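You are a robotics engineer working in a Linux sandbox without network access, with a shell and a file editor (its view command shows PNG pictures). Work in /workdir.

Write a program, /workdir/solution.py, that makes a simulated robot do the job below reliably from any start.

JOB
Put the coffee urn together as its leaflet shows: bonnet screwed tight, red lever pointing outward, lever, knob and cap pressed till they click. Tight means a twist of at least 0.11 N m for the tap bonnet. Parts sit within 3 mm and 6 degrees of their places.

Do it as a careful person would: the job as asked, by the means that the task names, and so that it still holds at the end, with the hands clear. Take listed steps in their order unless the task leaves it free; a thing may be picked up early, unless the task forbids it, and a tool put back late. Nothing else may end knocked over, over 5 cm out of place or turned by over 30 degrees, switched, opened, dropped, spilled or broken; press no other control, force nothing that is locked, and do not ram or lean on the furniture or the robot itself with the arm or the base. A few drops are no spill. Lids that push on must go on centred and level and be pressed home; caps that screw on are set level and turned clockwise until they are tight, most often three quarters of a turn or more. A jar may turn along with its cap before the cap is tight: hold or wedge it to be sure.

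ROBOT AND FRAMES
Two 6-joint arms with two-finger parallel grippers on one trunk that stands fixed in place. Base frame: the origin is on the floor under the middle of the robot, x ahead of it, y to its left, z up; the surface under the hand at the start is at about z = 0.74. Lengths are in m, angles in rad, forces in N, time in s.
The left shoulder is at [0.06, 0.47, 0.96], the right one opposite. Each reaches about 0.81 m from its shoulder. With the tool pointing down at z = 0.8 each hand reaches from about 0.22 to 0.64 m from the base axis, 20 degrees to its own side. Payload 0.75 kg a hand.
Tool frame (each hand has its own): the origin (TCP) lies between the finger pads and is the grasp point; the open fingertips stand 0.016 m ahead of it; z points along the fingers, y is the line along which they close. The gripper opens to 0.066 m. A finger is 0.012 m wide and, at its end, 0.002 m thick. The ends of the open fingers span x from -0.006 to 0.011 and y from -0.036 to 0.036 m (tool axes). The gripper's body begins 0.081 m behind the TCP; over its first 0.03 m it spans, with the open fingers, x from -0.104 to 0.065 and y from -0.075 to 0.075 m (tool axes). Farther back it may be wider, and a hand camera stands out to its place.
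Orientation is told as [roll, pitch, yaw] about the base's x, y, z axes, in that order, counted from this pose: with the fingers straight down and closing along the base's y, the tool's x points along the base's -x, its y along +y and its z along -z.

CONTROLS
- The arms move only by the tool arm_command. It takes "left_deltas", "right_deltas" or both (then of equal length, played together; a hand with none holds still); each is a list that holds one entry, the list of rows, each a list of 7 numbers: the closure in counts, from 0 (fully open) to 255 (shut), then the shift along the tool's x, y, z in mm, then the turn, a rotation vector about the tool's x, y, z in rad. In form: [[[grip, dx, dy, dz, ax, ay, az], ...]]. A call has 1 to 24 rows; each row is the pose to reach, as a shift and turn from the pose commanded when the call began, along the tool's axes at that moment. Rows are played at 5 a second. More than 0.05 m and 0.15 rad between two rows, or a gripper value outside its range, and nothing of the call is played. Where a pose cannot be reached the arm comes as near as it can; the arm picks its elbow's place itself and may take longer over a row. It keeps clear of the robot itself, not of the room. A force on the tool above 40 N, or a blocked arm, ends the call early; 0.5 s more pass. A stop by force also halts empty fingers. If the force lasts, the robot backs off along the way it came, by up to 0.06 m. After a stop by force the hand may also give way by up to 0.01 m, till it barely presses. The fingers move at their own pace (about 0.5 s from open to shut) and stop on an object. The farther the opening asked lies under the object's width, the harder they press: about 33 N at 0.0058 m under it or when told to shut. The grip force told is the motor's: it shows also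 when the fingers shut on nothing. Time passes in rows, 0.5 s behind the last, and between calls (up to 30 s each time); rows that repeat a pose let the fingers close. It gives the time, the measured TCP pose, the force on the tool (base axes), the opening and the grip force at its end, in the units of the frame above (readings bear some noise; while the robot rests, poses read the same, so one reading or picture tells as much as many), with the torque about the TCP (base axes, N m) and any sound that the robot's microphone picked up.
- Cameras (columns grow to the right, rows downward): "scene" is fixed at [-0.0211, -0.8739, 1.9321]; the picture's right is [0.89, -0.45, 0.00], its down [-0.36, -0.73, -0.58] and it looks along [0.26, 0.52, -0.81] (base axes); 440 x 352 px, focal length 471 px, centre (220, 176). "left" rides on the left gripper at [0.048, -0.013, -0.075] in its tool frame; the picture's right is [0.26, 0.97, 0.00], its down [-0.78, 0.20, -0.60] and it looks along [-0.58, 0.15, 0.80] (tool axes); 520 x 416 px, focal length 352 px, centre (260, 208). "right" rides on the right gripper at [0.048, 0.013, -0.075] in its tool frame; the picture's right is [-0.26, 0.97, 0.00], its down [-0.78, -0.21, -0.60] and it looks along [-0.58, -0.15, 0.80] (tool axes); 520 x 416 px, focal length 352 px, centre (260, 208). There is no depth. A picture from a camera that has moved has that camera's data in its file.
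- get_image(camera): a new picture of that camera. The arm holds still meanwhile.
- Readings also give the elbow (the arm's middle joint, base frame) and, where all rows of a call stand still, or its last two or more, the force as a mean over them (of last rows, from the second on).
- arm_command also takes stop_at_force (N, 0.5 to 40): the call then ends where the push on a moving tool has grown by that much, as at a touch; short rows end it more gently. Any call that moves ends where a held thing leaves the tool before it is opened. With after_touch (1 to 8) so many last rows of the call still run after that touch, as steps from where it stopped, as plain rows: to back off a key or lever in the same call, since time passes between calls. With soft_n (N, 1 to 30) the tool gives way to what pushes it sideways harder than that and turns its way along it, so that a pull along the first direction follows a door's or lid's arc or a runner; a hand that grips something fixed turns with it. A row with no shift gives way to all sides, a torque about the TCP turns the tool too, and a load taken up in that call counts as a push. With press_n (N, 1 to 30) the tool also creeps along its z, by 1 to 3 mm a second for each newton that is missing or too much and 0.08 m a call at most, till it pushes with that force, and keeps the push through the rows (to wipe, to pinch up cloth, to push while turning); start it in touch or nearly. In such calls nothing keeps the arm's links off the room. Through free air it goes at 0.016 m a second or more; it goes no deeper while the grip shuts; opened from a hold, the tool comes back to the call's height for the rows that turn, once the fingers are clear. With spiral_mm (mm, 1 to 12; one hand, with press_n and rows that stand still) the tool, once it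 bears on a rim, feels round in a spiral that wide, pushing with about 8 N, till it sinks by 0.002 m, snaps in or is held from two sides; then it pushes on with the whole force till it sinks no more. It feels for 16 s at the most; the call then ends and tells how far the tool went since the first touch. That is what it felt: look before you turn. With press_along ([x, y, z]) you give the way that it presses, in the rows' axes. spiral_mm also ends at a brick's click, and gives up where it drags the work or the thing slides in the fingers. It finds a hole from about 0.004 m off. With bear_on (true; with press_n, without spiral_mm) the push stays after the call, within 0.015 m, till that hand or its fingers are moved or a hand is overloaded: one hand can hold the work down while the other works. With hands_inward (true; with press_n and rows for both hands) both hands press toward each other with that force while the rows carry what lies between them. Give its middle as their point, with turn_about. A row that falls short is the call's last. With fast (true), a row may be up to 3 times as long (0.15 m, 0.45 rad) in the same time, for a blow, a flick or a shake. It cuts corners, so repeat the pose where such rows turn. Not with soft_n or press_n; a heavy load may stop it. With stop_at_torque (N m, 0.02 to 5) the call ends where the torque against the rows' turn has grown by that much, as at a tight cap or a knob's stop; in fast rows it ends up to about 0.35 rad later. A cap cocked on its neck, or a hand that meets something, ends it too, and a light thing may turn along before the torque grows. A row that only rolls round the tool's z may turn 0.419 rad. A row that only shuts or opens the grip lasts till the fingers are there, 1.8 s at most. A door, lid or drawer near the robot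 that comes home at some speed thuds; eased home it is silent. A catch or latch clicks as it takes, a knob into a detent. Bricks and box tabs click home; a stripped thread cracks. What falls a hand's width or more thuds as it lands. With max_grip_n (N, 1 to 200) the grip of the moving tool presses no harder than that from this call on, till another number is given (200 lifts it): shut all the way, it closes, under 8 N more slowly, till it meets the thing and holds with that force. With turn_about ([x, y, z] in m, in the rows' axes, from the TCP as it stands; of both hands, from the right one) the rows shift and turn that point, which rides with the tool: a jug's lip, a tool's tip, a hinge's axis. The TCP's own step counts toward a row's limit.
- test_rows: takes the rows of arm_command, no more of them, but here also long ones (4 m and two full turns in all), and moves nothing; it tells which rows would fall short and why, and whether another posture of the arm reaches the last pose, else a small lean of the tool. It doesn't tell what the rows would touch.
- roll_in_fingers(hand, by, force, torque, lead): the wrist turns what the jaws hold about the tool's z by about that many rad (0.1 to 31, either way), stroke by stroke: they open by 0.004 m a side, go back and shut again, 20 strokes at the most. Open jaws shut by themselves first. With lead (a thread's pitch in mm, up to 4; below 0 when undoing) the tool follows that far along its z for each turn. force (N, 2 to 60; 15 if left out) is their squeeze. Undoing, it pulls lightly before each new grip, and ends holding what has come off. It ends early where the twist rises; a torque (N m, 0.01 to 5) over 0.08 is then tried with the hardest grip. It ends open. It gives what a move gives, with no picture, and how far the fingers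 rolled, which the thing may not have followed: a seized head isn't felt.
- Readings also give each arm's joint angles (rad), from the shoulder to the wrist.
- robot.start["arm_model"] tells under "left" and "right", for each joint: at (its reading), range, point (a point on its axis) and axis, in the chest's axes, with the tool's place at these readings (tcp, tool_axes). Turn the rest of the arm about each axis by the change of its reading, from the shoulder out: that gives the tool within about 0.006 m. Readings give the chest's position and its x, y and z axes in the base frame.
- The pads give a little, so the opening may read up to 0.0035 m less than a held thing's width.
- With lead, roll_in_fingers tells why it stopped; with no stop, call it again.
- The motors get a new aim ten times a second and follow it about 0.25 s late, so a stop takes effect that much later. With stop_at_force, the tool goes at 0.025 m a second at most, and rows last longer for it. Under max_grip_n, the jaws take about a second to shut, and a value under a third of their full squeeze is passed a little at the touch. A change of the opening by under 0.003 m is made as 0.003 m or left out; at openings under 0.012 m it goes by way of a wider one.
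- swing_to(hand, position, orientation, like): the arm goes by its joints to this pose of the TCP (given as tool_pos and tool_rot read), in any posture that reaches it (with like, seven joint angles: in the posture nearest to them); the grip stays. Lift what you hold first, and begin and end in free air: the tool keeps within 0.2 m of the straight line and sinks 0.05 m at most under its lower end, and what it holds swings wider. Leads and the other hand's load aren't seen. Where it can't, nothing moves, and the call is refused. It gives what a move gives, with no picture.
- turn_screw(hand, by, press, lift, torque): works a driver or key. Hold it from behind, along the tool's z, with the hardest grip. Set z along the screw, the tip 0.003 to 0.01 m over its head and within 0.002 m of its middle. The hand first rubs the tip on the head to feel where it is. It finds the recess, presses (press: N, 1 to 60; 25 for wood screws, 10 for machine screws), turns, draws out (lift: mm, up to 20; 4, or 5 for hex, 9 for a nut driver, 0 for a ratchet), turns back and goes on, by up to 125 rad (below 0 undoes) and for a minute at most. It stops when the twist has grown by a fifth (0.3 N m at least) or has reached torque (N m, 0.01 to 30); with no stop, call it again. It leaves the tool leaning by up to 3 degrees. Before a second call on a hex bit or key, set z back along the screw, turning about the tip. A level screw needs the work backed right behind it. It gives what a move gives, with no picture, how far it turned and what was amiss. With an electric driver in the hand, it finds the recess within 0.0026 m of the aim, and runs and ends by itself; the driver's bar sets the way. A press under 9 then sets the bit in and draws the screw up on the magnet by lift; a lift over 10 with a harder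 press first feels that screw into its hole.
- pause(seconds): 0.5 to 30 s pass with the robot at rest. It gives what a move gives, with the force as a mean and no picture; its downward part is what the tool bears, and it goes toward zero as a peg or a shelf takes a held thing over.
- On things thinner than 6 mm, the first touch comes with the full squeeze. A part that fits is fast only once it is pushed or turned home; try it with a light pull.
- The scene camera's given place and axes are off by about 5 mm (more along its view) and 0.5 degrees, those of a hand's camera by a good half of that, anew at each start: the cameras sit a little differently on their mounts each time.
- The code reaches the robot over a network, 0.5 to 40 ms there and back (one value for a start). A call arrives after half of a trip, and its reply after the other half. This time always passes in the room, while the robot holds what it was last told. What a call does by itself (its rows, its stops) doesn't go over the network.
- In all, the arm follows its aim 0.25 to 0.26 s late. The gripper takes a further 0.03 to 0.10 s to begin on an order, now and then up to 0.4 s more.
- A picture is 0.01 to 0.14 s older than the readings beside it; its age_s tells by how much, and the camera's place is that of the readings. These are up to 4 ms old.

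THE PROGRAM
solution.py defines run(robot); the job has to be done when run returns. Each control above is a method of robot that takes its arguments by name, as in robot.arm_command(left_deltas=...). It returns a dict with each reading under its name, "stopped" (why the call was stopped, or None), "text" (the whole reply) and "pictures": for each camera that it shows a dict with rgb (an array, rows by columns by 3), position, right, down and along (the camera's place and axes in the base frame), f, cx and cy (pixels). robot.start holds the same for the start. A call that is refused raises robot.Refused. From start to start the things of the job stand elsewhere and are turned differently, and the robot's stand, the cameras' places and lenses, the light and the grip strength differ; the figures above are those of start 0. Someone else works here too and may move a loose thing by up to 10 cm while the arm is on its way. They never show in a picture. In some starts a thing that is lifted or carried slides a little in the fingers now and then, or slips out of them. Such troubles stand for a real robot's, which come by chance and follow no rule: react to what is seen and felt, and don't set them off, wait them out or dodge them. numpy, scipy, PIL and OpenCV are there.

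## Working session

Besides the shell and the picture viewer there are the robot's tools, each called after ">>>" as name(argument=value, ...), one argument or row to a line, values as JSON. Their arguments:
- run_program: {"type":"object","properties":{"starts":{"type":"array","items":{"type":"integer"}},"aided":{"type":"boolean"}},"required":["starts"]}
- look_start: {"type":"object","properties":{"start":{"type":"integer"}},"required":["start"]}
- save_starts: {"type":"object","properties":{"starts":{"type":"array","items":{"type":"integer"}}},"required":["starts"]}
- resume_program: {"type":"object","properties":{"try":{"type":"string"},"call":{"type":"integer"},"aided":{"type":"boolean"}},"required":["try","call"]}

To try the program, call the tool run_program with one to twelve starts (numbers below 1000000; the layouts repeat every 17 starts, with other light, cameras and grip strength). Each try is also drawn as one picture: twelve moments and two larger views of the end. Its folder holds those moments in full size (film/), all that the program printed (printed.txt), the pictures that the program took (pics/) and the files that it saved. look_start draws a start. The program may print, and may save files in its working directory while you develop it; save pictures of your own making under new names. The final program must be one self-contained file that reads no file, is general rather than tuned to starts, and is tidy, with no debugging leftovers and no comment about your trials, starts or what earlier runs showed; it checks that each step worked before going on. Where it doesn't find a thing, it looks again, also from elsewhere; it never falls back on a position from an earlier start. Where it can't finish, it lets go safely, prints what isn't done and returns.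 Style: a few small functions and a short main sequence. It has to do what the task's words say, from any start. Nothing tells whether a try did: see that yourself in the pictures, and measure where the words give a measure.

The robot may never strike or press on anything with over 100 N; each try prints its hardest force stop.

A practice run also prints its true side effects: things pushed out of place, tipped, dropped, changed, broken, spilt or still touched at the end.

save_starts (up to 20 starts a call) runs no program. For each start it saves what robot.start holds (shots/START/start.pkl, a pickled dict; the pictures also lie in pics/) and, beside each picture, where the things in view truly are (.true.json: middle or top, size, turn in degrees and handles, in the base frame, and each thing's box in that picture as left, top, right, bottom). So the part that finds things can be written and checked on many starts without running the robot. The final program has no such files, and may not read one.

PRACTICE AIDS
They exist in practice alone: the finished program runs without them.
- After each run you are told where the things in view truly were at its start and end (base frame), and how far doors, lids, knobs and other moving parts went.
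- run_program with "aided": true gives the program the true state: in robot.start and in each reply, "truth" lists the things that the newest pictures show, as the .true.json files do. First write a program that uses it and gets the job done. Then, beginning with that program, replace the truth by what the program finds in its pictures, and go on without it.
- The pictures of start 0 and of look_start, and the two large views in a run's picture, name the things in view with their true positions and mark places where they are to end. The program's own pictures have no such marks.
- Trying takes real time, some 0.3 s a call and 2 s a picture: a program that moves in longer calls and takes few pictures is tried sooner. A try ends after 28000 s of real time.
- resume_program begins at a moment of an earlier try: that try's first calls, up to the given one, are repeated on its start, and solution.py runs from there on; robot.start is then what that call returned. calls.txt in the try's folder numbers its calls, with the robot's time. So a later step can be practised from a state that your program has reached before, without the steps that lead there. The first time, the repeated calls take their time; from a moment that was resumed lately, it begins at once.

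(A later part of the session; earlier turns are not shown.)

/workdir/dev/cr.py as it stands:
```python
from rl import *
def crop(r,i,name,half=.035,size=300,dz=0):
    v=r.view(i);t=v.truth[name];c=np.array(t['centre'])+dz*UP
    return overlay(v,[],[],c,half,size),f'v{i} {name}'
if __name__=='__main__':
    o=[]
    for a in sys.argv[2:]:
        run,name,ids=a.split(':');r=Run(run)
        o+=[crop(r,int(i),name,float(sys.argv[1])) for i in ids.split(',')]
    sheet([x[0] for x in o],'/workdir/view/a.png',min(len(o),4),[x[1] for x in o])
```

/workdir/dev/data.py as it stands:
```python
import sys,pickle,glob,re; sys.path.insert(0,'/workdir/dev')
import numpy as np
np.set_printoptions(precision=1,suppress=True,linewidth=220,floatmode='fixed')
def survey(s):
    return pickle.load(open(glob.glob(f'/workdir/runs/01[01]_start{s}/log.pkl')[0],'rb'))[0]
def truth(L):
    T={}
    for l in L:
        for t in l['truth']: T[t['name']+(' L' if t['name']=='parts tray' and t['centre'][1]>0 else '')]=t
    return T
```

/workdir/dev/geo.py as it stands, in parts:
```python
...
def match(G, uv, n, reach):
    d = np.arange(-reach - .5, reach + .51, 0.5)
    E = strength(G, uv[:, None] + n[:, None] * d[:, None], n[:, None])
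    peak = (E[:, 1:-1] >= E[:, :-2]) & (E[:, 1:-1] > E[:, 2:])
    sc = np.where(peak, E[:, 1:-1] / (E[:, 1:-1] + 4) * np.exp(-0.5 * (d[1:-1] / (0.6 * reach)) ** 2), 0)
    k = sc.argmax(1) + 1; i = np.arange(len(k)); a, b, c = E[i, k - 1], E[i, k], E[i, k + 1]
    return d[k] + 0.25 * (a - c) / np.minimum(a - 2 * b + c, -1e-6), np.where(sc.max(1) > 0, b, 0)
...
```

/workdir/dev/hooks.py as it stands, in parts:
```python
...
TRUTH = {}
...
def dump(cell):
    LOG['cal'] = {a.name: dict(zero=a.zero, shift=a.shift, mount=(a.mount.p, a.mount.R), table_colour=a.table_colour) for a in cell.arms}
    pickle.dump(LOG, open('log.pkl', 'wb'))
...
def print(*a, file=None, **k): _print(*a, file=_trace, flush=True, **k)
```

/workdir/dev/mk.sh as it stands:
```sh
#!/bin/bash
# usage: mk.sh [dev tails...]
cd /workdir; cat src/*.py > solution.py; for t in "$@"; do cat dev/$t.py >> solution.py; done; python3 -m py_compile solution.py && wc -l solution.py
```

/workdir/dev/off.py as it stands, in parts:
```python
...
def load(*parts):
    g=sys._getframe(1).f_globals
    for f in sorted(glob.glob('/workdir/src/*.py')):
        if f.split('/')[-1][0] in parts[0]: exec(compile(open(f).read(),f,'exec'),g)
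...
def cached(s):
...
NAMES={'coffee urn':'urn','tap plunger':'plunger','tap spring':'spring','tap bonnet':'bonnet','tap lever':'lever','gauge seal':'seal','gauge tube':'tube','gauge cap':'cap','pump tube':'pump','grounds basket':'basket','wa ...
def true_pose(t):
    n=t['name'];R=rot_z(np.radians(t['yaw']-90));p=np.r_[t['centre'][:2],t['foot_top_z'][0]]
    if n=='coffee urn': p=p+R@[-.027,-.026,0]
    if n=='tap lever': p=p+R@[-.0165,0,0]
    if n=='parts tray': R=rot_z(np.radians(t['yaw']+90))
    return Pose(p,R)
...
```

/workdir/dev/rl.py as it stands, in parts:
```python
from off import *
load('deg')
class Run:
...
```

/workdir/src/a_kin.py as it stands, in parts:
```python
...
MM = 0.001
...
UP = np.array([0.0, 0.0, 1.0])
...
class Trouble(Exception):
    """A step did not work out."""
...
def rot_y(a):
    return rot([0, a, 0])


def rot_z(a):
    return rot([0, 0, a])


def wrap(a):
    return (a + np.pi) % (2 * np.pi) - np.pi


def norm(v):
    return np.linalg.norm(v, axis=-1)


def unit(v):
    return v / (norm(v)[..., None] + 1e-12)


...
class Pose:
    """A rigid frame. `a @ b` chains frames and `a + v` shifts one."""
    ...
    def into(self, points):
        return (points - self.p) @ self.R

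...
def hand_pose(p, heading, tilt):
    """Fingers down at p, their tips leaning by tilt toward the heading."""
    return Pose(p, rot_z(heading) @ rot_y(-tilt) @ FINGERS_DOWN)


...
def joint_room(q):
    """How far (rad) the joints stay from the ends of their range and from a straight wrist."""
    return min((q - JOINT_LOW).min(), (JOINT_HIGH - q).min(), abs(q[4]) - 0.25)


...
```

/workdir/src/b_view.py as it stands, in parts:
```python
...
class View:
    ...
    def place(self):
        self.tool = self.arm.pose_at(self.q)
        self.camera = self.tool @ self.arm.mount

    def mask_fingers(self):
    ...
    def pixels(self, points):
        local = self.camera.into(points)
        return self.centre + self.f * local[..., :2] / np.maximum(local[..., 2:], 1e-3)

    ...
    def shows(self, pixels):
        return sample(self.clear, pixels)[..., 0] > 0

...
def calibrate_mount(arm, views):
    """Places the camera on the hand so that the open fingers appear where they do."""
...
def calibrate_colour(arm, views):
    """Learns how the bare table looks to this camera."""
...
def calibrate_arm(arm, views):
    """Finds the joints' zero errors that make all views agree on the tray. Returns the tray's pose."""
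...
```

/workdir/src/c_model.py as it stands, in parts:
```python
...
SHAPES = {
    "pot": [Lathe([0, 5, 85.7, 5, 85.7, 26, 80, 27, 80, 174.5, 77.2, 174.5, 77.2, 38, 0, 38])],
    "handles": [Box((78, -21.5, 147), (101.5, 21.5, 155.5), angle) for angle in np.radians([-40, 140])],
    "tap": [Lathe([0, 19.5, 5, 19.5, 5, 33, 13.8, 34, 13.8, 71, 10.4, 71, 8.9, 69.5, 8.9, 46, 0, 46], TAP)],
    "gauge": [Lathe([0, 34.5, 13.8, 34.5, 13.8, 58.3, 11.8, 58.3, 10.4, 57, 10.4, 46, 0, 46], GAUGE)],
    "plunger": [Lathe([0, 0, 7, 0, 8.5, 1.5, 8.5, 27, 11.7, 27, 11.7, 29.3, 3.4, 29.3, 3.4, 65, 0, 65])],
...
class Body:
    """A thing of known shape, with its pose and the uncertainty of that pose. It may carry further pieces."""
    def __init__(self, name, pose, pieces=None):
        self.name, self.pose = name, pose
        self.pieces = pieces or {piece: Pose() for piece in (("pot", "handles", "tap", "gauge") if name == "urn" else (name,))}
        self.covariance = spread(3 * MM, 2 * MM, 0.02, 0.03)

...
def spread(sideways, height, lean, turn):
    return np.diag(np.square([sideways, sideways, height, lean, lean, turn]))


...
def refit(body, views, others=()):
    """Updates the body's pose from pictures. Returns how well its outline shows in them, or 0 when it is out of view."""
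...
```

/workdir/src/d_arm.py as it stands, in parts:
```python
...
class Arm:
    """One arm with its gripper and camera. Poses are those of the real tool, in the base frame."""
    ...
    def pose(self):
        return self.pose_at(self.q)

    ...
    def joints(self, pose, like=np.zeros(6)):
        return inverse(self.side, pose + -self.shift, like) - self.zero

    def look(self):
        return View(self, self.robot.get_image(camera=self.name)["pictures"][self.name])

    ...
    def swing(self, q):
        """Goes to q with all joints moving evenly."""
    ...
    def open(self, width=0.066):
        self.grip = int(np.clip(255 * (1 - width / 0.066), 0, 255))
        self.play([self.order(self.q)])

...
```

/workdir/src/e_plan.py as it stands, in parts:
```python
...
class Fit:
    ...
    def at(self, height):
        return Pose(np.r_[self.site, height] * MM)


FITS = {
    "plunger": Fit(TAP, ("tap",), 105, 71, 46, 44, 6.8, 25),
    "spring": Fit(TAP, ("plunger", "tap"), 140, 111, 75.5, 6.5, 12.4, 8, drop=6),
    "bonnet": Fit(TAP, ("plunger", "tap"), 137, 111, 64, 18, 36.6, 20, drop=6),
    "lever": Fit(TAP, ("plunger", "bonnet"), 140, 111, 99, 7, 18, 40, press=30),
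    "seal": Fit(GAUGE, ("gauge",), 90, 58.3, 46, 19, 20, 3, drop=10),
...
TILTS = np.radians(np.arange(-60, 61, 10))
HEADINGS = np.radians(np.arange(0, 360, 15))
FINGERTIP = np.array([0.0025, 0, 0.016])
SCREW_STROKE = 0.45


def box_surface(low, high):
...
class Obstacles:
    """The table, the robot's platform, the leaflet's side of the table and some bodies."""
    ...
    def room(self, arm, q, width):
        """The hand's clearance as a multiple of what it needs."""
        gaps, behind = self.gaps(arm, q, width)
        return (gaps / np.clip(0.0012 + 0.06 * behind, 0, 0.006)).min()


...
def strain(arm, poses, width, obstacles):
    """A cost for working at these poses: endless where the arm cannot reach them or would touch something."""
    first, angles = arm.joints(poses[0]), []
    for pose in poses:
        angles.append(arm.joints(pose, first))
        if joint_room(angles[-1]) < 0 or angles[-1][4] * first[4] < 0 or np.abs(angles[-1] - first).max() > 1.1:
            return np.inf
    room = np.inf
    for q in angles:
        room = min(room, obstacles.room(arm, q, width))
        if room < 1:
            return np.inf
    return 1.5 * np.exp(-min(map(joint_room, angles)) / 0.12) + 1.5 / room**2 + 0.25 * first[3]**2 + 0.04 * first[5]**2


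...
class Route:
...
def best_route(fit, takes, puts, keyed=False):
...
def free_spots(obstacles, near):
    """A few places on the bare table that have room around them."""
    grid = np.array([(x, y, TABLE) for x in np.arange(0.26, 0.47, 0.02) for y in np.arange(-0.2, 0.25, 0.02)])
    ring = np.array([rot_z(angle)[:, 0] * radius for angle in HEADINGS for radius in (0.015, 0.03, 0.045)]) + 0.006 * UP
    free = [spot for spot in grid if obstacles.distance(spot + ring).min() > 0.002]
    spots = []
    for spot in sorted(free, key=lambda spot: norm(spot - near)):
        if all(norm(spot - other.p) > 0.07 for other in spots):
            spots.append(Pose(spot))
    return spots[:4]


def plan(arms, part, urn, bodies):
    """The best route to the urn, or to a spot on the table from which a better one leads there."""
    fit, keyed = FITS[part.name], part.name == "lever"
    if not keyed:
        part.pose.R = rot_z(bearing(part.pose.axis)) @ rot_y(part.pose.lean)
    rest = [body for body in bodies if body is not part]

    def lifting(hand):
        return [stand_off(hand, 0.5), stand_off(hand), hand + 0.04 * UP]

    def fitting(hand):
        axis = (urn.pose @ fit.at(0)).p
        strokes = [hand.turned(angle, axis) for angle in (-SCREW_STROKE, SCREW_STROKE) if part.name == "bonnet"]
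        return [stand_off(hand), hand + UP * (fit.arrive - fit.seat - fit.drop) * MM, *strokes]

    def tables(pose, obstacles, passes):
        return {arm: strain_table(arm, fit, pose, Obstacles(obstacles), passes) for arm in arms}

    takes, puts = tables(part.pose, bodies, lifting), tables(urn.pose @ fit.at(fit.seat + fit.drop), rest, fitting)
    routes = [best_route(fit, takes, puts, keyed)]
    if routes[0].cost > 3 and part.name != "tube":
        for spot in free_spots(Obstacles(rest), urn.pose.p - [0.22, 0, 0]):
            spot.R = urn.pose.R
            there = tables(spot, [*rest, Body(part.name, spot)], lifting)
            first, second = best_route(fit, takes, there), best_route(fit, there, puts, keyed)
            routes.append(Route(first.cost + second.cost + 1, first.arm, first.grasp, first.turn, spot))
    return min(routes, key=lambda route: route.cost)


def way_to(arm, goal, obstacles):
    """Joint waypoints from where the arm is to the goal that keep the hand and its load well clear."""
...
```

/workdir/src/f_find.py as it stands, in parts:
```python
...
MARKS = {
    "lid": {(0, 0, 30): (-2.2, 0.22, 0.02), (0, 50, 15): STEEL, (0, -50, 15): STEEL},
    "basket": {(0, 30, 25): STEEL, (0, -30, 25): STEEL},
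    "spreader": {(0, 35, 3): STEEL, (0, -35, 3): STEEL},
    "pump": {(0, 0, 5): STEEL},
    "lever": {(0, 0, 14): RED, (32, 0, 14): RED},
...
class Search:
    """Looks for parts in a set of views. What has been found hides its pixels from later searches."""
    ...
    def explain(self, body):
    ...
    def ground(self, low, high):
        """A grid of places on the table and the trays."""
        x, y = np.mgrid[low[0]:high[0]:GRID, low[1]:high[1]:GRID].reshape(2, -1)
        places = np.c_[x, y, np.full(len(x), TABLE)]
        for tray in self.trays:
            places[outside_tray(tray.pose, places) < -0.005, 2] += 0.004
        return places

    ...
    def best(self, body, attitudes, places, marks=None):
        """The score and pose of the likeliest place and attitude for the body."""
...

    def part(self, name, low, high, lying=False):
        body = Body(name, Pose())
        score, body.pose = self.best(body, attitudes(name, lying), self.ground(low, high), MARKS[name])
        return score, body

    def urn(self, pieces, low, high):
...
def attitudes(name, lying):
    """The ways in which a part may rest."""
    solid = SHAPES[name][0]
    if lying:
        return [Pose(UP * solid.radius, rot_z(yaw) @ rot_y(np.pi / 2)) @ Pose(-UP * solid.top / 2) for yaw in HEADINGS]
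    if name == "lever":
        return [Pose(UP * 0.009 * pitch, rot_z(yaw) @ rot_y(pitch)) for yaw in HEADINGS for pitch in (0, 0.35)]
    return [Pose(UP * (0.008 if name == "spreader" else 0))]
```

View /workdir/view/a.png

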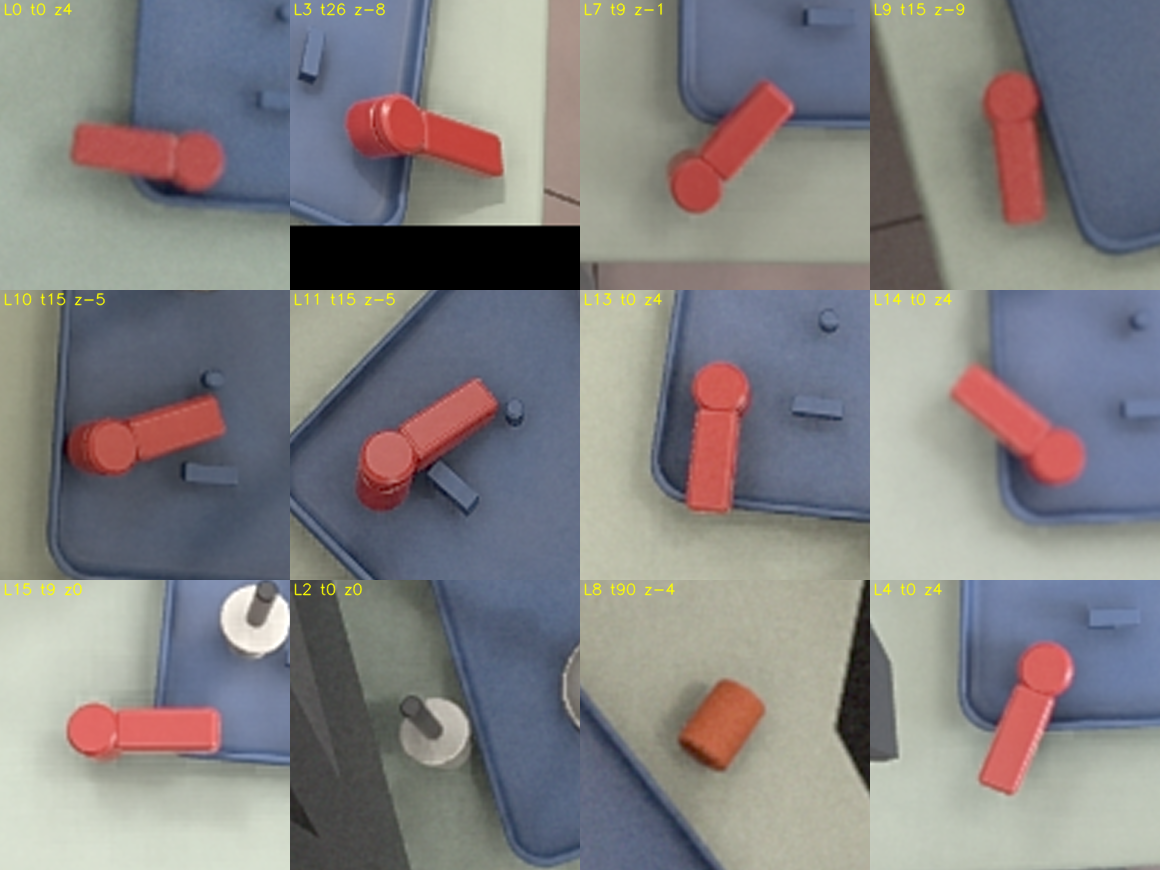

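```bash
cd /workdir
python3 - <<'EOF'
import re
p='/workdir/src/f_find.py';s=open(p).read()
s=s.replace('''    def part(self, name, low, high, lying=False):
        body = Body(name, Pose())
        score, body.pose = self.best(body, attitudes(name, lying), self.ground(low, high), MARKS[name])
        return score, body
''','''    def part(self, name, low, high, lying):
        body = Body(name, Pose())
        score, body.pose = self.best(body, attitudes(name, lying), self.ground(low, high), MARKS[name])
        return score, body
''')
s=s.replace('''        return [Pose(UP * 0.009 * pitch, rot_z(yaw) @ rot_y(pitch)) for yaw in HEADINGS for pitch in (0, 0.35)]''',
'''        return [Pose(R=rot_z(yaw)) @ pose for yaw in HEADINGS for pose in (Pose(), TIPPED_LEVER)]''')
open(p,'w').write(s)
p='/workdir/src/e_plan.py';s=open(p).read()
s=s.replace('''SCREW_STROKE = 0.45
''','''SCREW_STROKE = 0.45
TIPPED_LEVER = Pose(UP * 0.0024, rot_y(0.26))
''')
open(p,'w').write(s)
EOF
cd dev; cat > t16.py <<'EOF'
from off import *
load('def')
LEFT=('lid','spreader','knob')
BOX={'right':((.18,-.66),(.72,.06)),'left':((.18,-.06),(.72,.66))}
for s in map(int,sys.argv[1:]):
    out,T=cached(s);T={NAMES.get(k,k):t for k,t in T.items()};t0=time.time();res=[]
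    trays=[Body(n+' tray',out[n][2]) for n in out]
    sc,urn=Search(out['right'][1]+out['left'][1],trays).urn(None,(.33,-.25),(.68,.25))
    S={n:Search(out[n][1],trays,[urn]) for n in out}
    for name in MARKS:
        a,b=('left','right') if name in LEFT else ('right','left')
        t1=time.time()
        r=[S[a].part(name,*BOX[a],False),S[a].part(name,*BOX[a],True) if name not in('lid','basket','spreader') else (0,0),S[b].part(name,*BOX[b],False)]
        bd=r[int(T[name]['tilt']>45)][1]
        for x in S.values(): x.explain(bd)
        res.append(f"{name[:3]} "+'/'.join(f'{x[0]*100:.0f}' for x in r)+(f' t{time.time()-t1:.0f}' if s==17 else ''))
    print(s%17,'|'.join(res),f'{time.time()-t0:.0f}s',flush=True)
EOF
(timeout 560 python3 t16.py 17 19 21 23 > /tmp/p1.txt &  timeout 560 python3 t16.py 25 32 29 31 > /tmp/p2.txt; wait); cat /tmp/p1.txt /tmp/p2.txt
```

```text
0 lid 58/0/20 t1|bas 54/0/39 t1|spr 58/0/17 t1|pum 53/25/23 t4|lev 53/28/0 t14|sea 50/37/0 t3|bon 52/42/18 t3|plu 56/20/22 t4|cap 53/46/27 t3|spr 50/42/23 t3|kno 35/26/19 t6|tub 27/31/14 t3 52s
2 lid 58/0/23|bas 56/0/46|spr 62/0/27|pum 53/31/26|lev 49/26/0|sea 44/32/0|bon 59/44/15|plu 50/27/24|cap 55/44/30|spr 42/38/24|kno 50/36/20|tub 33/29/24 54s
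4 lid 59/0/20|bas 55/0/44|spr 57/0/18|pum 53/27/16|lev 52/30/0|sea 45/31/0|bon 63/43/19|plu 58/24/16|cap 50/41/23|spr 52/42/23|kno 45/33/20|tub 44/29/24 55s
6 lid 62/0/20|bas 56/0/48|spr 63/0/21|pum 53/31/30|lev 43/31/0|sea 53/37/0|bon 35/30/20|plu 52/23/26|cap 51/42/35|spr 49/43/29|kno 49/39/17|tub 22/25/18 54s
8 lid 53/0/22|bas 55/0/41|spr 55/0/16|pum 47/29/14|lev 51/26/0|sea 31/51/0|bon 48/37/22|plu 53/23/16|cap 50/41/19|spr 46/45/21|kno 52/36/21|tub 25/33/21 52s
15 lid 55/0/19|bas 56/0/47|spr 62/0/15|pum 54/23/15|lev 45/27/0|sea 29/47/0|bon 52/36/21|plu 53/18/18|cap 53/43/21|spr 52/49/25|kno 45/35/19|tub 38/28/21 54s
12 lid 57/0/21|bas 51/0/39|spr 56/0/20|pum 55/31/19|lev 54/29/0|sea 50/37/0|bon 56/41/16|plu 57/29/19|cap 58/48/22|spr 46/43/26|kno 27/23/19|tub 35/33/19 54s
14 lid 61/0/19|bas 56/0/41|spr 60/0/19|pum 46/25/13|lev 48/24/0|sea 51/39/0|bon 57/36/19|plu 60/24/14|cap 56/46/20|spr 51/49/21|kno 38/29/21|tub 28/35/14 54s
```

```bash
cd /workdir; for r in 015_start18 015_start23; do grep -E "^ turn|push 6" runs/$r/printed.txt | sed -E 's/ lat.*F/ F/' | awk '$3<0 || $1=="push"' | cut -c1-90 | head -26; done
```

```text
 push 6 h 69.3 F [ 1.1  1.6 11.5] T [  2.0 -11.0   8.0]
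 turn 0 -13 got -13.3 h 69.1 F [-3.0 -5.8  7.9] T [ 16.0 -18.0   9.0]
 turn 0 -26 got -26.3 h 69.4 F [-2.0 -5.3  7.0] T [ 12.0 -15.0   8.0]
 turn 1 -26 got -26.0 h 69.2 F [-3.4 -6.4  7.9] T [16.0 -5.0  8.0]
 turn 2 -26 got -26.1 h 69.2 F [-3.8 -5.7  6.8] T [ 15.0 -18.0   6.0]
 turn 3 -26 got -26.2 h 69.2 F [-0.4 -3.6  6.1] T [ 23.0 -13.0   9.0]
 turn 4 -26 got -26.3 h 68.3 F [-3.5 -6.8  8.3] T [ 19.0 -13.0   8.0]
 turn 5 -26 got -26.1 h 67.7 F [-4.9 -5.2  6.8] T [ 16.0 -18.0   7.0]
 turn 6 -26 got -25.9 h 66.8 F [-2.6 -5.6  6.8] T [ 17.0 -10.0   4.0]
 turn 7 -26 got -25.9 h 66.7 F [-2.5 -6.3  6.4] T [ 13.0 -20.0   9.0]
 turn 8 -26 got -26.5 h 66.6 F [-5.0 -8.3  7.7] T [ 19.0 -15.0   7.0]
 turn 9 -26 got -26.1 h 66.2 F [-4.8 -7.1  7.9] T [ 16.0 -13.0   8.0]
 turn 10 -26 got -26.2 h 67.0 F [-5.5 -8.0  8.7] T [ 11.0 -18.0   5.0]
 turn 11 -26 got -26.4 h 66.7 F [-5.6 -7.1  8.8] T [18.0 -9.0  3.0]
 turn 12 -26 got -26.6 h 66.7 F [-3.9 -6.9  7.4] T [15.0 -4.0  4.0]
 turn 13 -26 got -26.2 h 67.7 F [-2.8 -4.9  7.1] T [ 16.0 -12.0   7.0]
 turn 14 -26 got -26.2 h 66.6 F [-5.1 -8.2  7.3] T [ 20.0 -11.0  10.0]
 turn 15 -26 got -26.7 h 67.0 F [-4.0 -7.6  7.6] T [ 20.0 -18.0   5.0]
 turn 16 -26 got -26.2 h 66.6 F [-3.8 -5.9  6.6] T [  9.0 -13.0  11.0]
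 turn 17 -26 got -26.5 h 65.9 F [-3.0 -6.2  6.8] T [  4.0 -12.0   7.0]
 turn 18 -26 got -26.3 h 65.8 F [-2.8 -5.6  6.4] T [13.0 -9.0  6.0]
 turn 19 -26 got -26.4 h 65.8 F [-6.5 -9.2  7.7] T [ 28.0 -16.0   4.0]
 turn 20 -26 got -26.0 h 66.2 F [-3.6 -6.6  7.4] T [ 20.0 -14.0  11.0]
 turn 21 -26 got -24.7 h 63.1 F [-3.5 -5.6  5.1] T [ 21.0 -10.0  28.0]
 push 6 h 69.8 F [ 1.6 -1.2 10.0] T [  5.0 -27.0  14.0]
 turn 0 -13 got -13.6 h 70.0 F [-2.1 -4.8  6.7] T [ 11.0 -23.0   7.0]
 turn 0 -26 got -26.4 h 69.9 F [-3.3 -7.0  7.2] T [  6.0 -21.0   7.0]
 turn 1 -26 got -26.9 h 71.0 F [-1.5 -6.3  7.4] T [ 23.0 -25.0   9.0]
 turn 2 -26 got -26.8 h 71.0 F [-3.2 -7.0  8.5] T [ 16.0 -22.0  12.0]
 turn 3 -26 got -26.6 h 70.4 F [-2.2 -4.8  9.3] T [15.0 -5.0  2.0]
 turn 4 -26 got -27.0 h 70.8 F [-2.2 -5.7  8.9] T [ 15.0 -18.0  10.0]
 turn 5 -26 got -26.8 h 70.7 F [-3.9 -7.1  9.2] T [ 16.0 -24.0  11.0]
 turn 6 -26 got -26.9 h 70.6 F [-1.6 -4.8  7.5] T [ 23.0 -11.0  11.0]
 turn 7 -26 got -26.9 h 70.0 F [-3.1 -6.6  8.2] T [ 27.0 -23.0  12.0]
 turn 8 -26 got -26.8 h 69.8 F [-2.0 -5.3  7.8] T [ 17.0 -23.0  11.0]
 turn 9 -26 got -26.8 h 69.2 F [-2.3 -5.8  7.8] T [ 18.0 -22.0  11.0]
 turn 10 -26 got -26.6 h 68.9 F [-4.8 -5.6 10.7] T [ 16.0 -16.0  13.0]
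 turn 11 -26 got -26.5 h 68.2 F [-2.8 -5.6  8.6] T [ 24.0 -23.0  12.0]
 turn 12 -26 got -26.8 h 67.1 F [-4.1 -7.3  9.3] T [ 16.0 -18.0  13.0]
 turn 13 -26 got -27.0 h 66.8 F [-3.7 -6.0  7.8] T [ 23.0 -20.0   9.0]
 turn 14 -26 got -26.8 h 66.5 F [-2.6 -5.3  8.8] T [ 19.0 -12.0  10.0]
 turn 15 -26 got -26.8 h 66.1 F [-3.0 -4.4  7.0] T [ 16.0 -27.0  12.0]
 turn 16 -26 got -27.2 h 66.3 F [-3.2 -6.6  8.8] T [ 21.0 -25.0  10.0]
 turn 17 -26 got -27.1 h 66.2 F [-2.9 -7.2  8.4] T [ 21.0 -19.0  10.0]
 turn 18 -26 got -26.8 h 64.6 F [-3.8 -6.8  8.9] T [ 14.0 -21.0  11.0]
 turn 19 -26 got -27.3 h 63.7 F [-3.7 -7.6 10.3] T [ 29.0 -26.0  11.0]
 turn 20 -26 got -25.8 h 63.2 F [-3.4 -7.1  7.6] T [ 12.0 -14.0  31.0]
 turn 21 -26 got -25.9 h 58.1 F [-2.1 -6.5  6.7] T [42.0 -8.0 22.0]
```

```bash
cd /workdir; git init -q . 2>/dev/null; cp src/g_skills.py dev/old_g_skills.txt; rm src/g_skills.py; rm -rf .git
cat > src/g_cell.py <<'EOF'


# ------------------------------------------------------------------- scene

PARKED = (0.25, 0.45, 1.08)
SURVEY = [(0.28, 0.20, 1.03, -0.3, -0.4), (0.50, 0.22, 1.03, 1.4, -0.4), (0.36, 0.25, 1.02, 0.9, 0.2), (0.43, 0.46, 1.01, 0.3, -0.4),
          (0.52, 0.39, 1.02, -1.1, -0.4), (0.25, 0.52, 1.02, -1.5, -0.4), (0.33, 0.28, 1.02, -0.9, 0.15)]
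HALVES = {"right": ((0.18, -0.66), (0.72, 0.06)), "left": ((0.18, -0.06), (0.72, 0.66))}
LEFT_TRAY_PARTS = ("lid", "spreader", "knob")
TUBE_HOLDER = np.array([35, -85, 4]) * MM


def station(arm, x, y, z, heading=0.0, tilt=0.0):
    """A pose given for the left arm, mirrored for the right one."""
    return hand_pose((x, arm.side * y, z), arm.side * heading, tilt)


class Cell:
    """The two arms and what is known about the things on the table."""

    def __init__(self, robot):
        self.arms = [Arm(robot, "right"), Arm(robot, "left")]
        self.bodies = {}
        self.pieces = {piece: Pose() for piece in ("pot", "handles", "tap", "gauge")}
        self.surveys = 0

    @property
    def urn(self):
        return self.bodies["urn"]

    @property
    def things(self):
        return list(self.bodies.values())

    def other(self, arm):
        return self.arms[arm is self.arms[0]]

    def obstacles(self, arm):
        return Obstacles([body for body in self.things if body is not arm.held])

    def travel(self, arm, goal):
        if not arm.steadying:
            self.park(self.other(arm))
        for q in way_to(arm, goal, self.obstacles(arm)):
            arm.swing(q)

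    def park(self, arm):
        goal = station(arm, *PARKED)
        if not arm.steadying and norm(arm.pose.p - goal.p) > 0.03:
            for q in way_to(arm, goal, self.obstacles(arm)):
                arm.swing(q)

    def reachable(self, arm, pose, near):
        q, like = arm.joints(pose), arm.joints(near)
        return joint_room(q) > 0 and np.abs(q - like).max() < 0.6 and self.obstacles(arm).room(arm, q, arm.width) > 1.5


def survey(arm, offset):
    """Looks over the arm's half of the table and calibrates the arm on the way. Returns the views and the tray."""
    views = []
    arm.open()
    for x, y, z, heading, tilt in SURVEY:
        arm.swing(arm.joints(station(arm, x, y, z, heading + offset, tilt)))
        views.append(arm.look())
    arm.swing(arm.joints(station(arm, *PARKED)))
    calibrate_mount(arm, views)
    calibrate_colour(arm, views)
    for view in views:
        view.place()
        view.mask_fingers()
    return views, Body(f"{arm.name} tray", calibrate_arm(arm, views))


def find_part(name, searches, holder):
    """Looks where the part belongs first. Another place or a lying part has to match clearly better."""
    near, far = ("left", "right") if name in LEFT_TRAY_PARTS else ("right", "left")
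    places = [(near, *HALVES[near], False, 0), (near, *HALVES[near], True, 0.08), (far, *HALVES[far], False, 0.08), (far, *HALVES[far], True, 0.1)]
    if name == "tube":
        places.insert(0, (near, holder - 0.003, holder + 0.003, False, -0.2))
    best = 0.12, None
    for side, low, high, lying, handicap in places:
        if best[0] < 0.4:
            score, body = searches[side].part(name, low, high, lying)
            best = max(best, (score - handicap, body), key=lambda entry: entry[0])
    return best[1]


def find_things(cell, views, trays):
    """Finds the urn and the parts that are not yet on it."""
    everywhere = views["right"] + views["left"]
    score, urn = Search(everywhere, trays).urn(cell.pieces, (0.33, -0.25), (0.68, 0.25))
    if score < 0.2:
        raise Trouble("the urn is not in view")
    cell.bodies = {body.name: body for body in (*trays, urn)}
    searches = {side: Search(views[side], trays, [urn]) for side in views}
    for name in MARKS:
        part = None if name in cell.pieces else find_part(name, searches, trays[0].pose.out(TUBE_HOLDER))
        if part:
            cell.bodies[name] = part
            for search in searches.values():
                search.explain(part)
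    for part in cell.things[3:]:
        close = sorted(everywhere, key=lambda view: norm(view.camera.p - part.pose.p) + (not view.shows(view.pixels(part.pose.p))))
        locate(part, close[:3], cell.things, 2 * MM)


def locate(part, views, others, leeway):
    """Refits a loose part. Unless it looks clearly askew, it is taken to rest as it was thought to."""
    turn = 0.1 if part.name == "lever" or part.pose.lean > 1 else 0.01
    steady = spread(leeway, 2 * MM, 0.1 if part.name == "lever" else 0.01, turn)
    return refit_either(part, views, others, steady, spread(leeway, 3 * MM, 0.1, turn))


def take_stock(cell):
    """Surveys the whole table, each time from somewhat other angles."""
    offset, views, trays = 0.25 * np.sin(2 * cell.surveys), {}, []
    cell.surveys += 1
    for arm in cell.arms:
        views[arm.name], tray = survey(arm, offset)
        trays.append(tray)
    find_things(cell, views, trays)
EOF
python3 - <<'EOF'
p='/workdir/src/c_model.py';s=open(p).read()
s=s.replace('''        self.pieces = pieces or {piece: Pose() for piece in (("pot", "handles", "tap", "gauge") if name == "urn" else (name,))}
''','''        self.pieces = pieces or {name: Pose()}
''')
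s+='''

def refit_either(body, views, others, narrow, wide):
    """Refits within the narrow uncertainty, unless the wide one gives a clearly better match."""
    prior, fits = body.pose, []
    for covariance, handicap in ((narrow, 0), (wide, 0.05)):
        body.pose, body.covariance = prior, covariance
        quality = refit(body, views, others)
        fits.append((quality - handicap, quality, body.pose))
    _, quality, body.pose = max(fits, key=lambda fit: fit[0])
    return quality
'''
open(p,'w').write(s)
p='/workdir/src/e_plan.py';s=open(p).read()
s=s.replace('''            spot.R = urn.pose.R
            there = tables(spot, [*rest, Body(part.name, spot)], lifting)
            first, second = best_route(fit, takes, there), best_route(fit, there, puts, keyed)''',
'''            spot = Pose(spot, rot_z(urn.pose.yaw)) @ (TIPPED_LEVER if keyed else Pose())
            there = tables(spot, [*rest, Body(part.name, spot)], lifting)
            first, second = best_route(fit, takes, there, keyed), best_route(fit, there, puts, keyed)''')
s=s.replace('''        if all(norm(spot - other.p) > 0.07 for other in spots):
            spots.append(Pose(spot))''','''        if all(norm(spot - other) > 0.07 for other in spots):
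            spots.append(spot)''')
s=s.replace("1.5 / room**2","4 / room**3")
open(p,'w').write(s)
EOF
cd dev; cat > t17.py <<'EOF'
from off import *
load('defg')
def found(s):
    import os
    fn=f'/tmp/found{s}.pkl';out,T=cached(s);T={NAMES.get(k,k):t for k,t in T.items()}
    cell=Cell.__new__(Cell);cell.pieces={p:Pose() for p in("pot","handles","tap","gauge")}
    if not os.path.exists(fn):
        find_things(cell,{n:out[n][1] for n in out},[Body(n+' tray',out[n][2]) for n in out])
        pickle.dump({n:(b.pose.p,b.pose.R) for n,b in cell.bodies.items()},open(fn,'wb'))
    cell.bodies={n:Body(n,Pose(*v),cell.pieces if n=='urn' else None) for n,v in pickle.load(open(fn,'rb')).items()}
    return cell,out,T
if __name__=='__main__':
  for s in map(int,sys.argv[1:]):
    t0=time.time();cell,out,T=found(s);res=[]
    for name in MARKS:
        if name not in cell.bodies: res.append(name+' MISSING');continue
        b=cell.bodies[name];c=b.pose.out(UP*SHAPES[name][0].top/2+[.016*(name=='lever'),0,0]);e=(c-T[name]['centre'])*1e3
        res.append(f"{name[:3]} {norm(e[:2]):.0f},{e[2]:.0f}"+(f" l{np.degrees(b.pose.lean):.0f}/{T[name]['tilt']}" if b.pose.lean>.02 or T[name]['tilt']>1 else '')+(f" y{np.degrees(wrap(b.pose.yaw-true_pose(T[name]).yaw)):.0f}" if name=='lever' else ''))
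    print(s%17,'|'.join(res),f'{time.time()-t0:.0f}s',flush=True)
EOF
rm -f /tmp/found*.pkl; (timeout 570 python3 t17.py 17 18 19 20 21 22 23 24 25 > /tmp/p1.txt 2>&1 &  timeout 570 python3 t17.py 26 27 28 29 30 31 32 33 > /tmp/p2.txt 2>&1; wait); cat /tmp/p1.txt /tmp/p2.txt
```

```text
0 lid 2,1|bas 3,2|spr 2,-0|pum 3,2|lev 3,2 l3/0 y1|sea 2,2|bon 2,2|plu 3,2|cap 2,1|spr 3,0|kno 3,-0|tub 2,1 29s
1 lid 1,2|bas 5,2|spr 1,2|pum 3,1|lev 5,3 l3/0 y1|sea 5,2|bon 5,3|plu 5,2|cap 5,2|spr 4,2|kno 1,-0|tub 4,1 18s
2 lid 2,1|bas 2,2|spr 3,1|pum 2,3|lev 2,0 l1/0 y-0|sea 2,1|bon 1,2|plu 2,2|cap 2,0|spr 1,0|kno 2,1|tub 2,1 18s
3 lid 2,1|bas 4,1|spr 2,1|pum 5,2|lev 4,-1 l23/26 y2|sea 3,1|bon 3,2|plu 4,0|cap 3,2|spr 2,1|kno 2,1|tub 3,1 17s
4 lid 2,1|bas 6,0|spr 1,1 l6/6|pum 4,2|lev 5,-1 l2/0 y-2|sea 5,0|bon 4,1|plu 5,0|cap 7,0|spr 5,0|kno 0,1|tub 5,0 18s
5 lid 3,2|bas 4,1|spr 2,2|pum 5,1|lev 5,-0 l2/0 y-1|sea 3,2|bon 4,2|plu 5,-1|cap 5,-0|spr 5,2|kno 1,1|tub 4,-0 36s
6 lid 2,1|bas 4,1|spr 2,-0|pum 4,2|lev 3,-2 l3/0 y0|sea 5,2|bon 4,1|plu 4,0|cap 5,1|spr 4,2|kno 1,-1|tub 4,0 29s
7 lid 2,1|bas 1,0|spr 2,1|pum 1,2|lev 1,0 l7/9 y-2|sea 1,2|bon 2,1|plu 1,2|cap 1,1|spr 1,1|kno 2,-0|tub 1,0 18s
8 lid 1,1|bas 2,0|spr 3,2|pum 1,0|lev 1,2 l4/0 y-0|sea 2,1 l90/90|bon 2,3|plu 1,3|cap 2,6 l6/0|spr 2,1|kno 1,2|tub 2,-0 22s
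9 lid 1,1|bas 1,2|spr 1,0|pum 0,2|lev 2,-0 l10/15 y-3|sea 1,1|bon 1,1|plu 1,2|cap 1,1|spr 1,2|kno 0,0|tub 1,-0 37s
10 lid 0,1|bas 1,1|spr 1,-0|pum 1,1|lev 1,1 l15/15 y-1|sea 1,2|bon 1,2|plu 1,1|cap 1,1|spr 2,2|kno 1,-0|tub 1,0 17s
11 lid 5,1|bas 3,1|spr 6,3|pum 2,2|lev 4,1 l12/15 y-0|sea 2,2|bon 2,1|plu 3,3|cap 3,1|spr 2,1|kno 5,-0|tub 2,-0 22s
12 lid 6,1|bas 6,0|spr 5,1|pum 5,3|lev 6,2 l2/0 y0|sea 5,2|bon 4,-0|plu 6,2|cap 5,0|spr 6,1|kno 5,-1 l0/7|tub 5,-0 23s
13 lid 3,1|bas 3,1|spr 3,-0|pum 3,3|lev 3,-0 y-1|sea 3,2|bon 3,1|plu 3,-0|cap 1,1|spr 3,2|kno 2,1|tub 3,0 19s
14 lid 2,1|bas 3,1|spr 2,-1|pum 3,2|lev 3,1 l3/0 y-1|sea 2,2|bon 1,2|plu 3,2|cap 1,2|spr 3,2|kno 2,-1 l0/6|tub 2,0 27s
15 lid 2,-0|bas 1,0|spr 4,-3|pum 1,4|lev 1,1 l4/9 y-4|sea 1,6 l90/90|bon 1,4|plu 2,-0|cap 1,2|spr 1,2|kno 3,-1|tub 1,0 23s
16 lid 2,1|bas 1,1|spr 2,0|pum 1,2|lev 1,1 l2/0 y0|sea 1,3|bon 1,2|plu 1,1|cap 1,2|spr 1,2|kno 2,0|tub 2,1 25s
```

```bash
cd /workdir; sed -i 's/steady = spread(leeway, 2 \* MM,/steady = spread(leeway, 0.5 * leeway,/; s/steady, spread(leeway, 3 \* MM, 0.1, turn))/steady, spread(leeway, 0.7 * leeway, 0.1, turn))/' src/g_cell.py
cd dev; cat > t7.py <<'EOF'
import t17
from t17 import *
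class A(Arm):
    def __init__(s,name): s.name=name;s.side=1 if name=='left' else -1;s.zero=np.zeros(6);s.shift=np.zeros(3);s.held=None
arms=[A('right'),A('left')]
if __name__=='__main__':
  only=[a for a in sys.argv[1:] if not a.isdigit()]
  for s in map(int,[a for a in sys.argv[1:] if a.isdigit()]):
    cell,_,_=found(s);B=cell.bodies;urn=B['urn'];t0=time.time();out=[]
    for n,f in FITS.items():
        for k in range(3*(not only or n in only)):
            r=plan(arms,B[n],urn,list(B.values()))
            tilt=np.degrees(np.arctan2(-r.grasp.R[2,0],-r.grasp.R[2,2]))
            out.append(f"{n[:3]} {r.arm.name[0]}{tilt:.0f} {r.cost:.1f}"+('*' if r.spot else ''))
            if r.spot is None: break
            B[n].pose=r.spot@Pose(R=rot_z(r.turn))
        del B[n]
        urn.pieces[n]=f.at(f.seat)
    print(s%17,'|'.join(out),f'{time.time()-t0:.0f}s',flush=True)
EOF
rm -f /tmp/found*.pkl; (timeout 570 python3 t7.py 17 18 19 20 21 22 23 24 25 > /tmp/p1.txt 2>&1 &  timeout 570 python3 t7.py 26 27 28 29 30 31 32 33 > /tmp/p2.txt 2>&1; wait); cat /tmp/p1.txt /tmp/p2.txt
```

```text
0 plu r10 0.3|spr r20 0.6|bon r20 0.7|lev r30 6.7*|lev r10 2.0|sea r20 0.7|tub r10 0.2|cap r-0 0.6|pum r30 0.8|bas r20 0.7|spr l40 1.3|lid l40 1.4|kno l40 1.2 14s
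1 plu r10 0.5|spr r20 0.6|bon r20 0.6|lev r10 0.5|sea r20 0.6|tub r10 0.3|cap r10 0.3|pum r40 0.9|bas r30 0.9|spr l50 2.1|lid l50 2.5|kno l50 1.7 12s
2 plu r-50 6.6*|plu r10 0.2|spr r10 0.3|bon r20 0.6|lev r-0 0.7|sea r20 0.6|tub r-0 0.2|cap r10 0.5|pum r30 0.6|bas r20 0.5|spr l20 0.5|lid l20 0.4|kno l20 0.6 18s
3 plu r10 0.3|spr r10 0.5|bon r20 0.6|lev r30 3.0*|lev r-0 0.9|sea r20 0.6|tub r10 0.4|cap r10 0.3|pum r30 0.5|bas r20 0.5|spr r40 1.9|lid l50 2.8|kno l50 1.8 15s
4 plu r20 0.5|spr r20 0.6|bon r30 1.1|lev r20 1.4|sea r20 0.6|tub r20 0.5|cap r20 0.4|pum r50 1.8|bas r10 2.2*|bas l30 1.1|spr l30 0.8|lid l30 0.7|kno l30 0.8 16s
5 plu r20 0.5|spr r20 0.7|bon r30 1.0|lev r40 1.8|sea r20 0.6|tub r20 0.5|cap r20 0.4|pum r50 1.9|bas r40 5.8|spr l40 1.2|lid l40 1.3|kno l-40 1.8 14s
6 plu r10 0.4|spr r20 0.7|bon r20 0.7|lev r-0 0.6|sea r20 0.4|tub r-0 0.3|cap r-20 1.2|pum r30 0.5|bas r20 0.5|spr r40 1.9|lid l50 2.4|kno l50 2.4 12s
7 plu r10 0.6|spr r20 0.6|bon r20 0.5|lev r10 0.6|sea r40 1.4|tub r10 0.3|cap r20 0.9|pum r40 1.3|bas r30 2.1|spr l40 1.3|lid l40 1.5|kno l40 1.3 11s
8 plu r30 0.8|spr r40 1.8|bon r40 2.0|lev r-0 1.9*|lev l10 0.3|sea r-60 inf|tub r10 0.3|cap r10 0.3|pum r50 1.9|bas r10 2.0*|bas l30 0.8|spr l30 0.7|lid l30 0.7|kno l30 0.7 23s
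9 plu r20 0.6|spr r20 0.8|bon r30 1.5|lev r-60 inf|sea r20 1.7|tub r10 0.2|cap r10 0.2|pum r40 1.4|bas r-30 2.8|spr l30 1.0|lid l40 1.3|kno l40 0.9 13s
10 plu r10 0.5|spr r30 1.2|bon r20 0.8|lev r-10 2.3*|lev l-0 0.4|sea r20 0.5|tub r10 0.3|cap r10 0.2|pum r40 1.0|bas r30 1.2|spr l30 0.7|lid l30 0.7|kno l30 0.7 15s
11 plu r30 0.6|spr r20 0.8|bon r40 1.9|lev r10 1.7*|lev l10 0.3|sea r20 0.5|tub r10 0.2|cap r10 0.2|pum r50 1.8|bas r10 2.0*|bas l30 0.8|spr l30 0.7|lid l30 0.7|kno l30 0.6 20s
12 plu r40 1.1|spr r40 1.7|bon r20 2.1*|bon l20 0.5|lev r-0 2.3*|lev l-0 0.4|sea r30 2.3|tub r40 1.0|cap r40 2.0|pum r20 1.8*|pum l30 0.6|bas r10 2.0*|bas l20 0.6|spr l20 0.6|lid l20 0.5|kno l20 0.9 26s
13 plu r30 0.7|spr r-0 3.9*|spr l20 0.4|bon r40 1.4|lev r40 5.6*|lev l10 0.5|sea r30 0.9|tub r30 0.8|cap r30 0.8|pum r20 2.1*|pum l40 1.0|bas r10 2.4*|bas l30 1.2|spr l30 0.8|lid l30 0.9|kno l40 0.9 26s
14 plu r10 0.4|spr r10 0.5|bon r20 0.8|lev r-60 inf|sea r20 0.5|tub r10 0.2|cap r20 0.7|pum r40 0.9|bas r30 0.9|spr l40 1.5|lid l40 1.8|kno l50 1.7 14s
15 plu r30 0.7|spr r30 1.3|bon r40 1.9|lev r30 2.4|sea r50 1.5|tub r20 0.5|cap r20 0.4|pum r50 1.8|bas r40 5.7|spr l40 1.3|lid l40 1.5|kno l50 1.2 14s
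16 plu r10 0.4|spr r10 0.7|bon r20 0.5|lev r-0 0.4|sea r20 0.5|tub r10 0.3|cap r10 0.4|pum r40 0.9|bas r30 0.9|spr l50 2.3|lid l50 2.5|kno l50 1.3 12s
```

```bash
cd /workdir/dev; cat > e6.py <<'EOF'
import traceback
def run(robot):
    cell = Cell(robot)
    try:
        for arm in cell.arms: arm.swing(arm.joints(station(arm, *PARKED)))
        take_stock(cell)
        arm, part = cell.arms[0], cell.bodies['seal']
        c = part.pose.out(UP * 0.013); print('seal', c * 1000, part.pose.axis, TRUTH['seal'])
        obstacles = cell.obstacles(arm)
        for sign in (1, -1):
            want = unit(sign * part.pose.axis - 0.6 * UP)
            options = []
            for heading in HEADINGS:
                for tilt in TILTS:
                    for dist in (0.13, 0.18):
                        hand = hand_pose((0, 0, 0), heading, tilt); cam = hand @ arm.mount
                        for look in (want, unit(sign * part.pose.axis - 1.2 * UP)):
                            h = hand + (c - dist * look - cam.p); local = (h @ arm.mount).into(c)
                            if abs(local[0] / local[2]) < 0.25 and -0.45 < local[1] / local[2] < 0.1:
                                options.append((strain(arm, [h], 0.066, obstacles) + 10 * dist - 3 * look @ want, len(options), h))
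            cost, _, h = min(options); print(sign, cost)
            if cost < np.inf: cell.travel(arm, h); arm.look()
    except Exception: traceback.print_exc(file=_trace)
    dump(cell)
EOF
./mk.sh hooks e6
```

```text
1219 solution.py
```

>>> run_program(
  starts=[25,32],
  aided=true,
)

```text
start 25: the program ran to its end; ended at 60 s after 37 calls; force stops 0; side effects: none; picture: runs/017_start25/film.png
truly, at the start (base frame, m): coffee urn middle [0.502, 0.02, 0.827], turned -108.0 degrees; pump tube middle [0.558, -0.5, 0.813], turned -57.0 degrees; grounds basket middle [0.5, -0.27, 0.768], turned -90.0 degrees; water spreader middle [0.39, 0.286, 0.761], turned -72.0 degrees; urn lid middle [0.515, 0.397, 0.763], turned -72.0 degrees; tap plunger middle [0.312, -0.197, 0.777], turned -152.0 degrees; tap spring middle [0.451, -0.438, 0.752], turned -63.0 degrees; gauge seal middle [0.614, -0.397, 0.749], turned 106.0 degrees; gauge tube middle [0.455, -0.4, 0.805], turned -90.0 degrees; sight knob middle [0.36, 0.389, 0.758], turned -173.0 degrees; tap bonnet middle [0.304, -0.354, 0.761], turned 70.0 degrees; tap lever middle [0.311, -0.237, 0.754], turned -90.0 degrees; gauge cap middle [0.383, -0.285, 0.752], turned -165.0 degrees; parts tray middle [0.42, -0.315, 0.755], turned -90.0 degrees; parts tray middle [0.461, 0.364, 0.746], turned -72.0 degrees
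truly, at the end (base frame, m): coffee urn middle [0.502, 0.02, 0.827], turned -108.0 degrees; pump tube middle [0.558, -0.5, 0.813], turned -57.0 degrees; grounds basket middle [0.5, -0.27, 0.768], turned -90.0 degrees; water spreader middle [0.39, 0.286, 0.761], turned -72.0 degrees; urn lid middle [0.515, 0.397, 0.763], turned -72.0 degrees; tap plunger middle [0.312, -0.197, 0.777], turned -152.0 degrees; gauge seal middle [0.614, -0.397, 0.749], turned 106.0 degrees; gauge tube middle [0.455, -0.4, 0.805], turned -90.0 degrees; sight knob middle [0.36, 0.389, 0.758], turned -173.0 degrees; tap bonnet middle [0.304, -0.354, 0.761], turned 70.0 degrees; parts tray middle [0.42, -0.315, 0.755], turned -90.0 degrees; parts tray middle [0.461, 0.364, 0.746], turned -72.0 degrees; coffee urn leaflet middle [0.829, -0.045, 0.873], turned -90.0 degrees

start 32: the program ran to its end; ended at 64 s after 40 calls; force stops 0; side effects: none; picture: runs/017_start32/film.png
truly, at the start (base frame, m): coffee urn middle [0.55, -0.011, 0.827], turned -104.0 degrees; pump tube middle [0.376, -0.341, 0.817], turned 72.0 degrees; grounds basket middle [0.55, -0.27, 0.768], turned -90.0 degrees; water spreader middle [0.394, 0.332, 0.762], turned 56.0 degrees; urn lid middle [0.576, 0.348, 0.763], turned -93.0 degrees; tap plunger middle [0.353, -0.214, 0.777], turned -97.0 degrees; tap spring middle [0.458, -0.427, 0.752], turned -1.0 degrees; gauge seal middle [0.425, -0.479, 0.749], turned 9.0 degrees; gauge tube middle [0.505, -0.4, 0.805], turned -90.0 degrees; sight knob middle [0.422, 0.453, 0.758], turned -126.0 degrees; tap bonnet middle [0.341, -0.415, 0.761], turned 114.0 degrees; tap lever middle [0.314, -0.181, 0.754], turned 4.0 degrees; gauge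 cap middle [0.492, -0.357, 0.752], turned 52.0 degrees; parts tray middle [0.47, -0.315, 0.755], turned -90.0 degrees; parts tray middle [0.513, 0.337, 0.746], turned -93.0 degrees
truly, at the end (base frame, m): coffee urn middle [0.55, -0.011, 0.827], turned -104.0 degrees; pump tube middle [0.376, -0.341, 0.817], turned 72.0 degrees; grounds basket middle [0.55, -0.27, 0.768], turned -90.0 degrees; water spreader middle [0.394, 0.332, 0.762], turned 56.0 degrees; urn lid middle [0.576, 0.348, 0.763], turned -93.0 degrees; tap plunger middle [0.353, -0.214, 0.777], turned -97.0 degrees; tap spring middle [0.458, -0.427, 0.752], turned -1.0 degrees; gauge seal middle [0.425, -0.479, 0.749], turned 9.0 degrees; gauge tube middle [0.505, -0.4, 0.805], turned -90.0 degrees; sight knob middle [0.422, 0.453, 0.758], turned -126.0 degrees; tap bonnet middle [0.341, -0.415, 0.761], turned 114.0 degrees; tap lever middle [0.314, -0.181, 0.754], turned 4.0 degrees; gauge cap middle [0.492, -0.357, 0.752], turned 52.0 degrees; parts tray middle [0.47, -0.315, 0.755], turned -90.0 degrees; parts tray middle [0.513, 0.337, 0.746], turned -93.0 degrees
```

```bash
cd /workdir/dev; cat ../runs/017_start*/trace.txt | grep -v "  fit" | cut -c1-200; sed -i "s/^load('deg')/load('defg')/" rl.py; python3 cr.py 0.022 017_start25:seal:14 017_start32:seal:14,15
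```

```text
seal [ 613.5 -397.1  750.5] [-1.0 -0.3  0.0] {'name': 'gauge seal', 'centre': [0.614, -0.397, 0.749], 'size': [0.02, 0.02, 0.027], 'yaw': 106.0, 'tilt': 90, 'foot_top_z': [0.736, 0.762], 'view': 13}
1 inf
-1 -1.4378574381664762
seal [ 425.1 -477.9  751.2] [ 0.2 -1.0  0.0] {'name': 'gauge seal', 'centre': [0.425, -0.479, 0.749], 'size': [0.02, 0.02, 0.027], 'yaw': 9.0, 'tilt': 90, 'foot_top_z': [0.736, 0.762], 'view': 13}
1 -1.3241811295738306
-1 -1.3752459600819664
```

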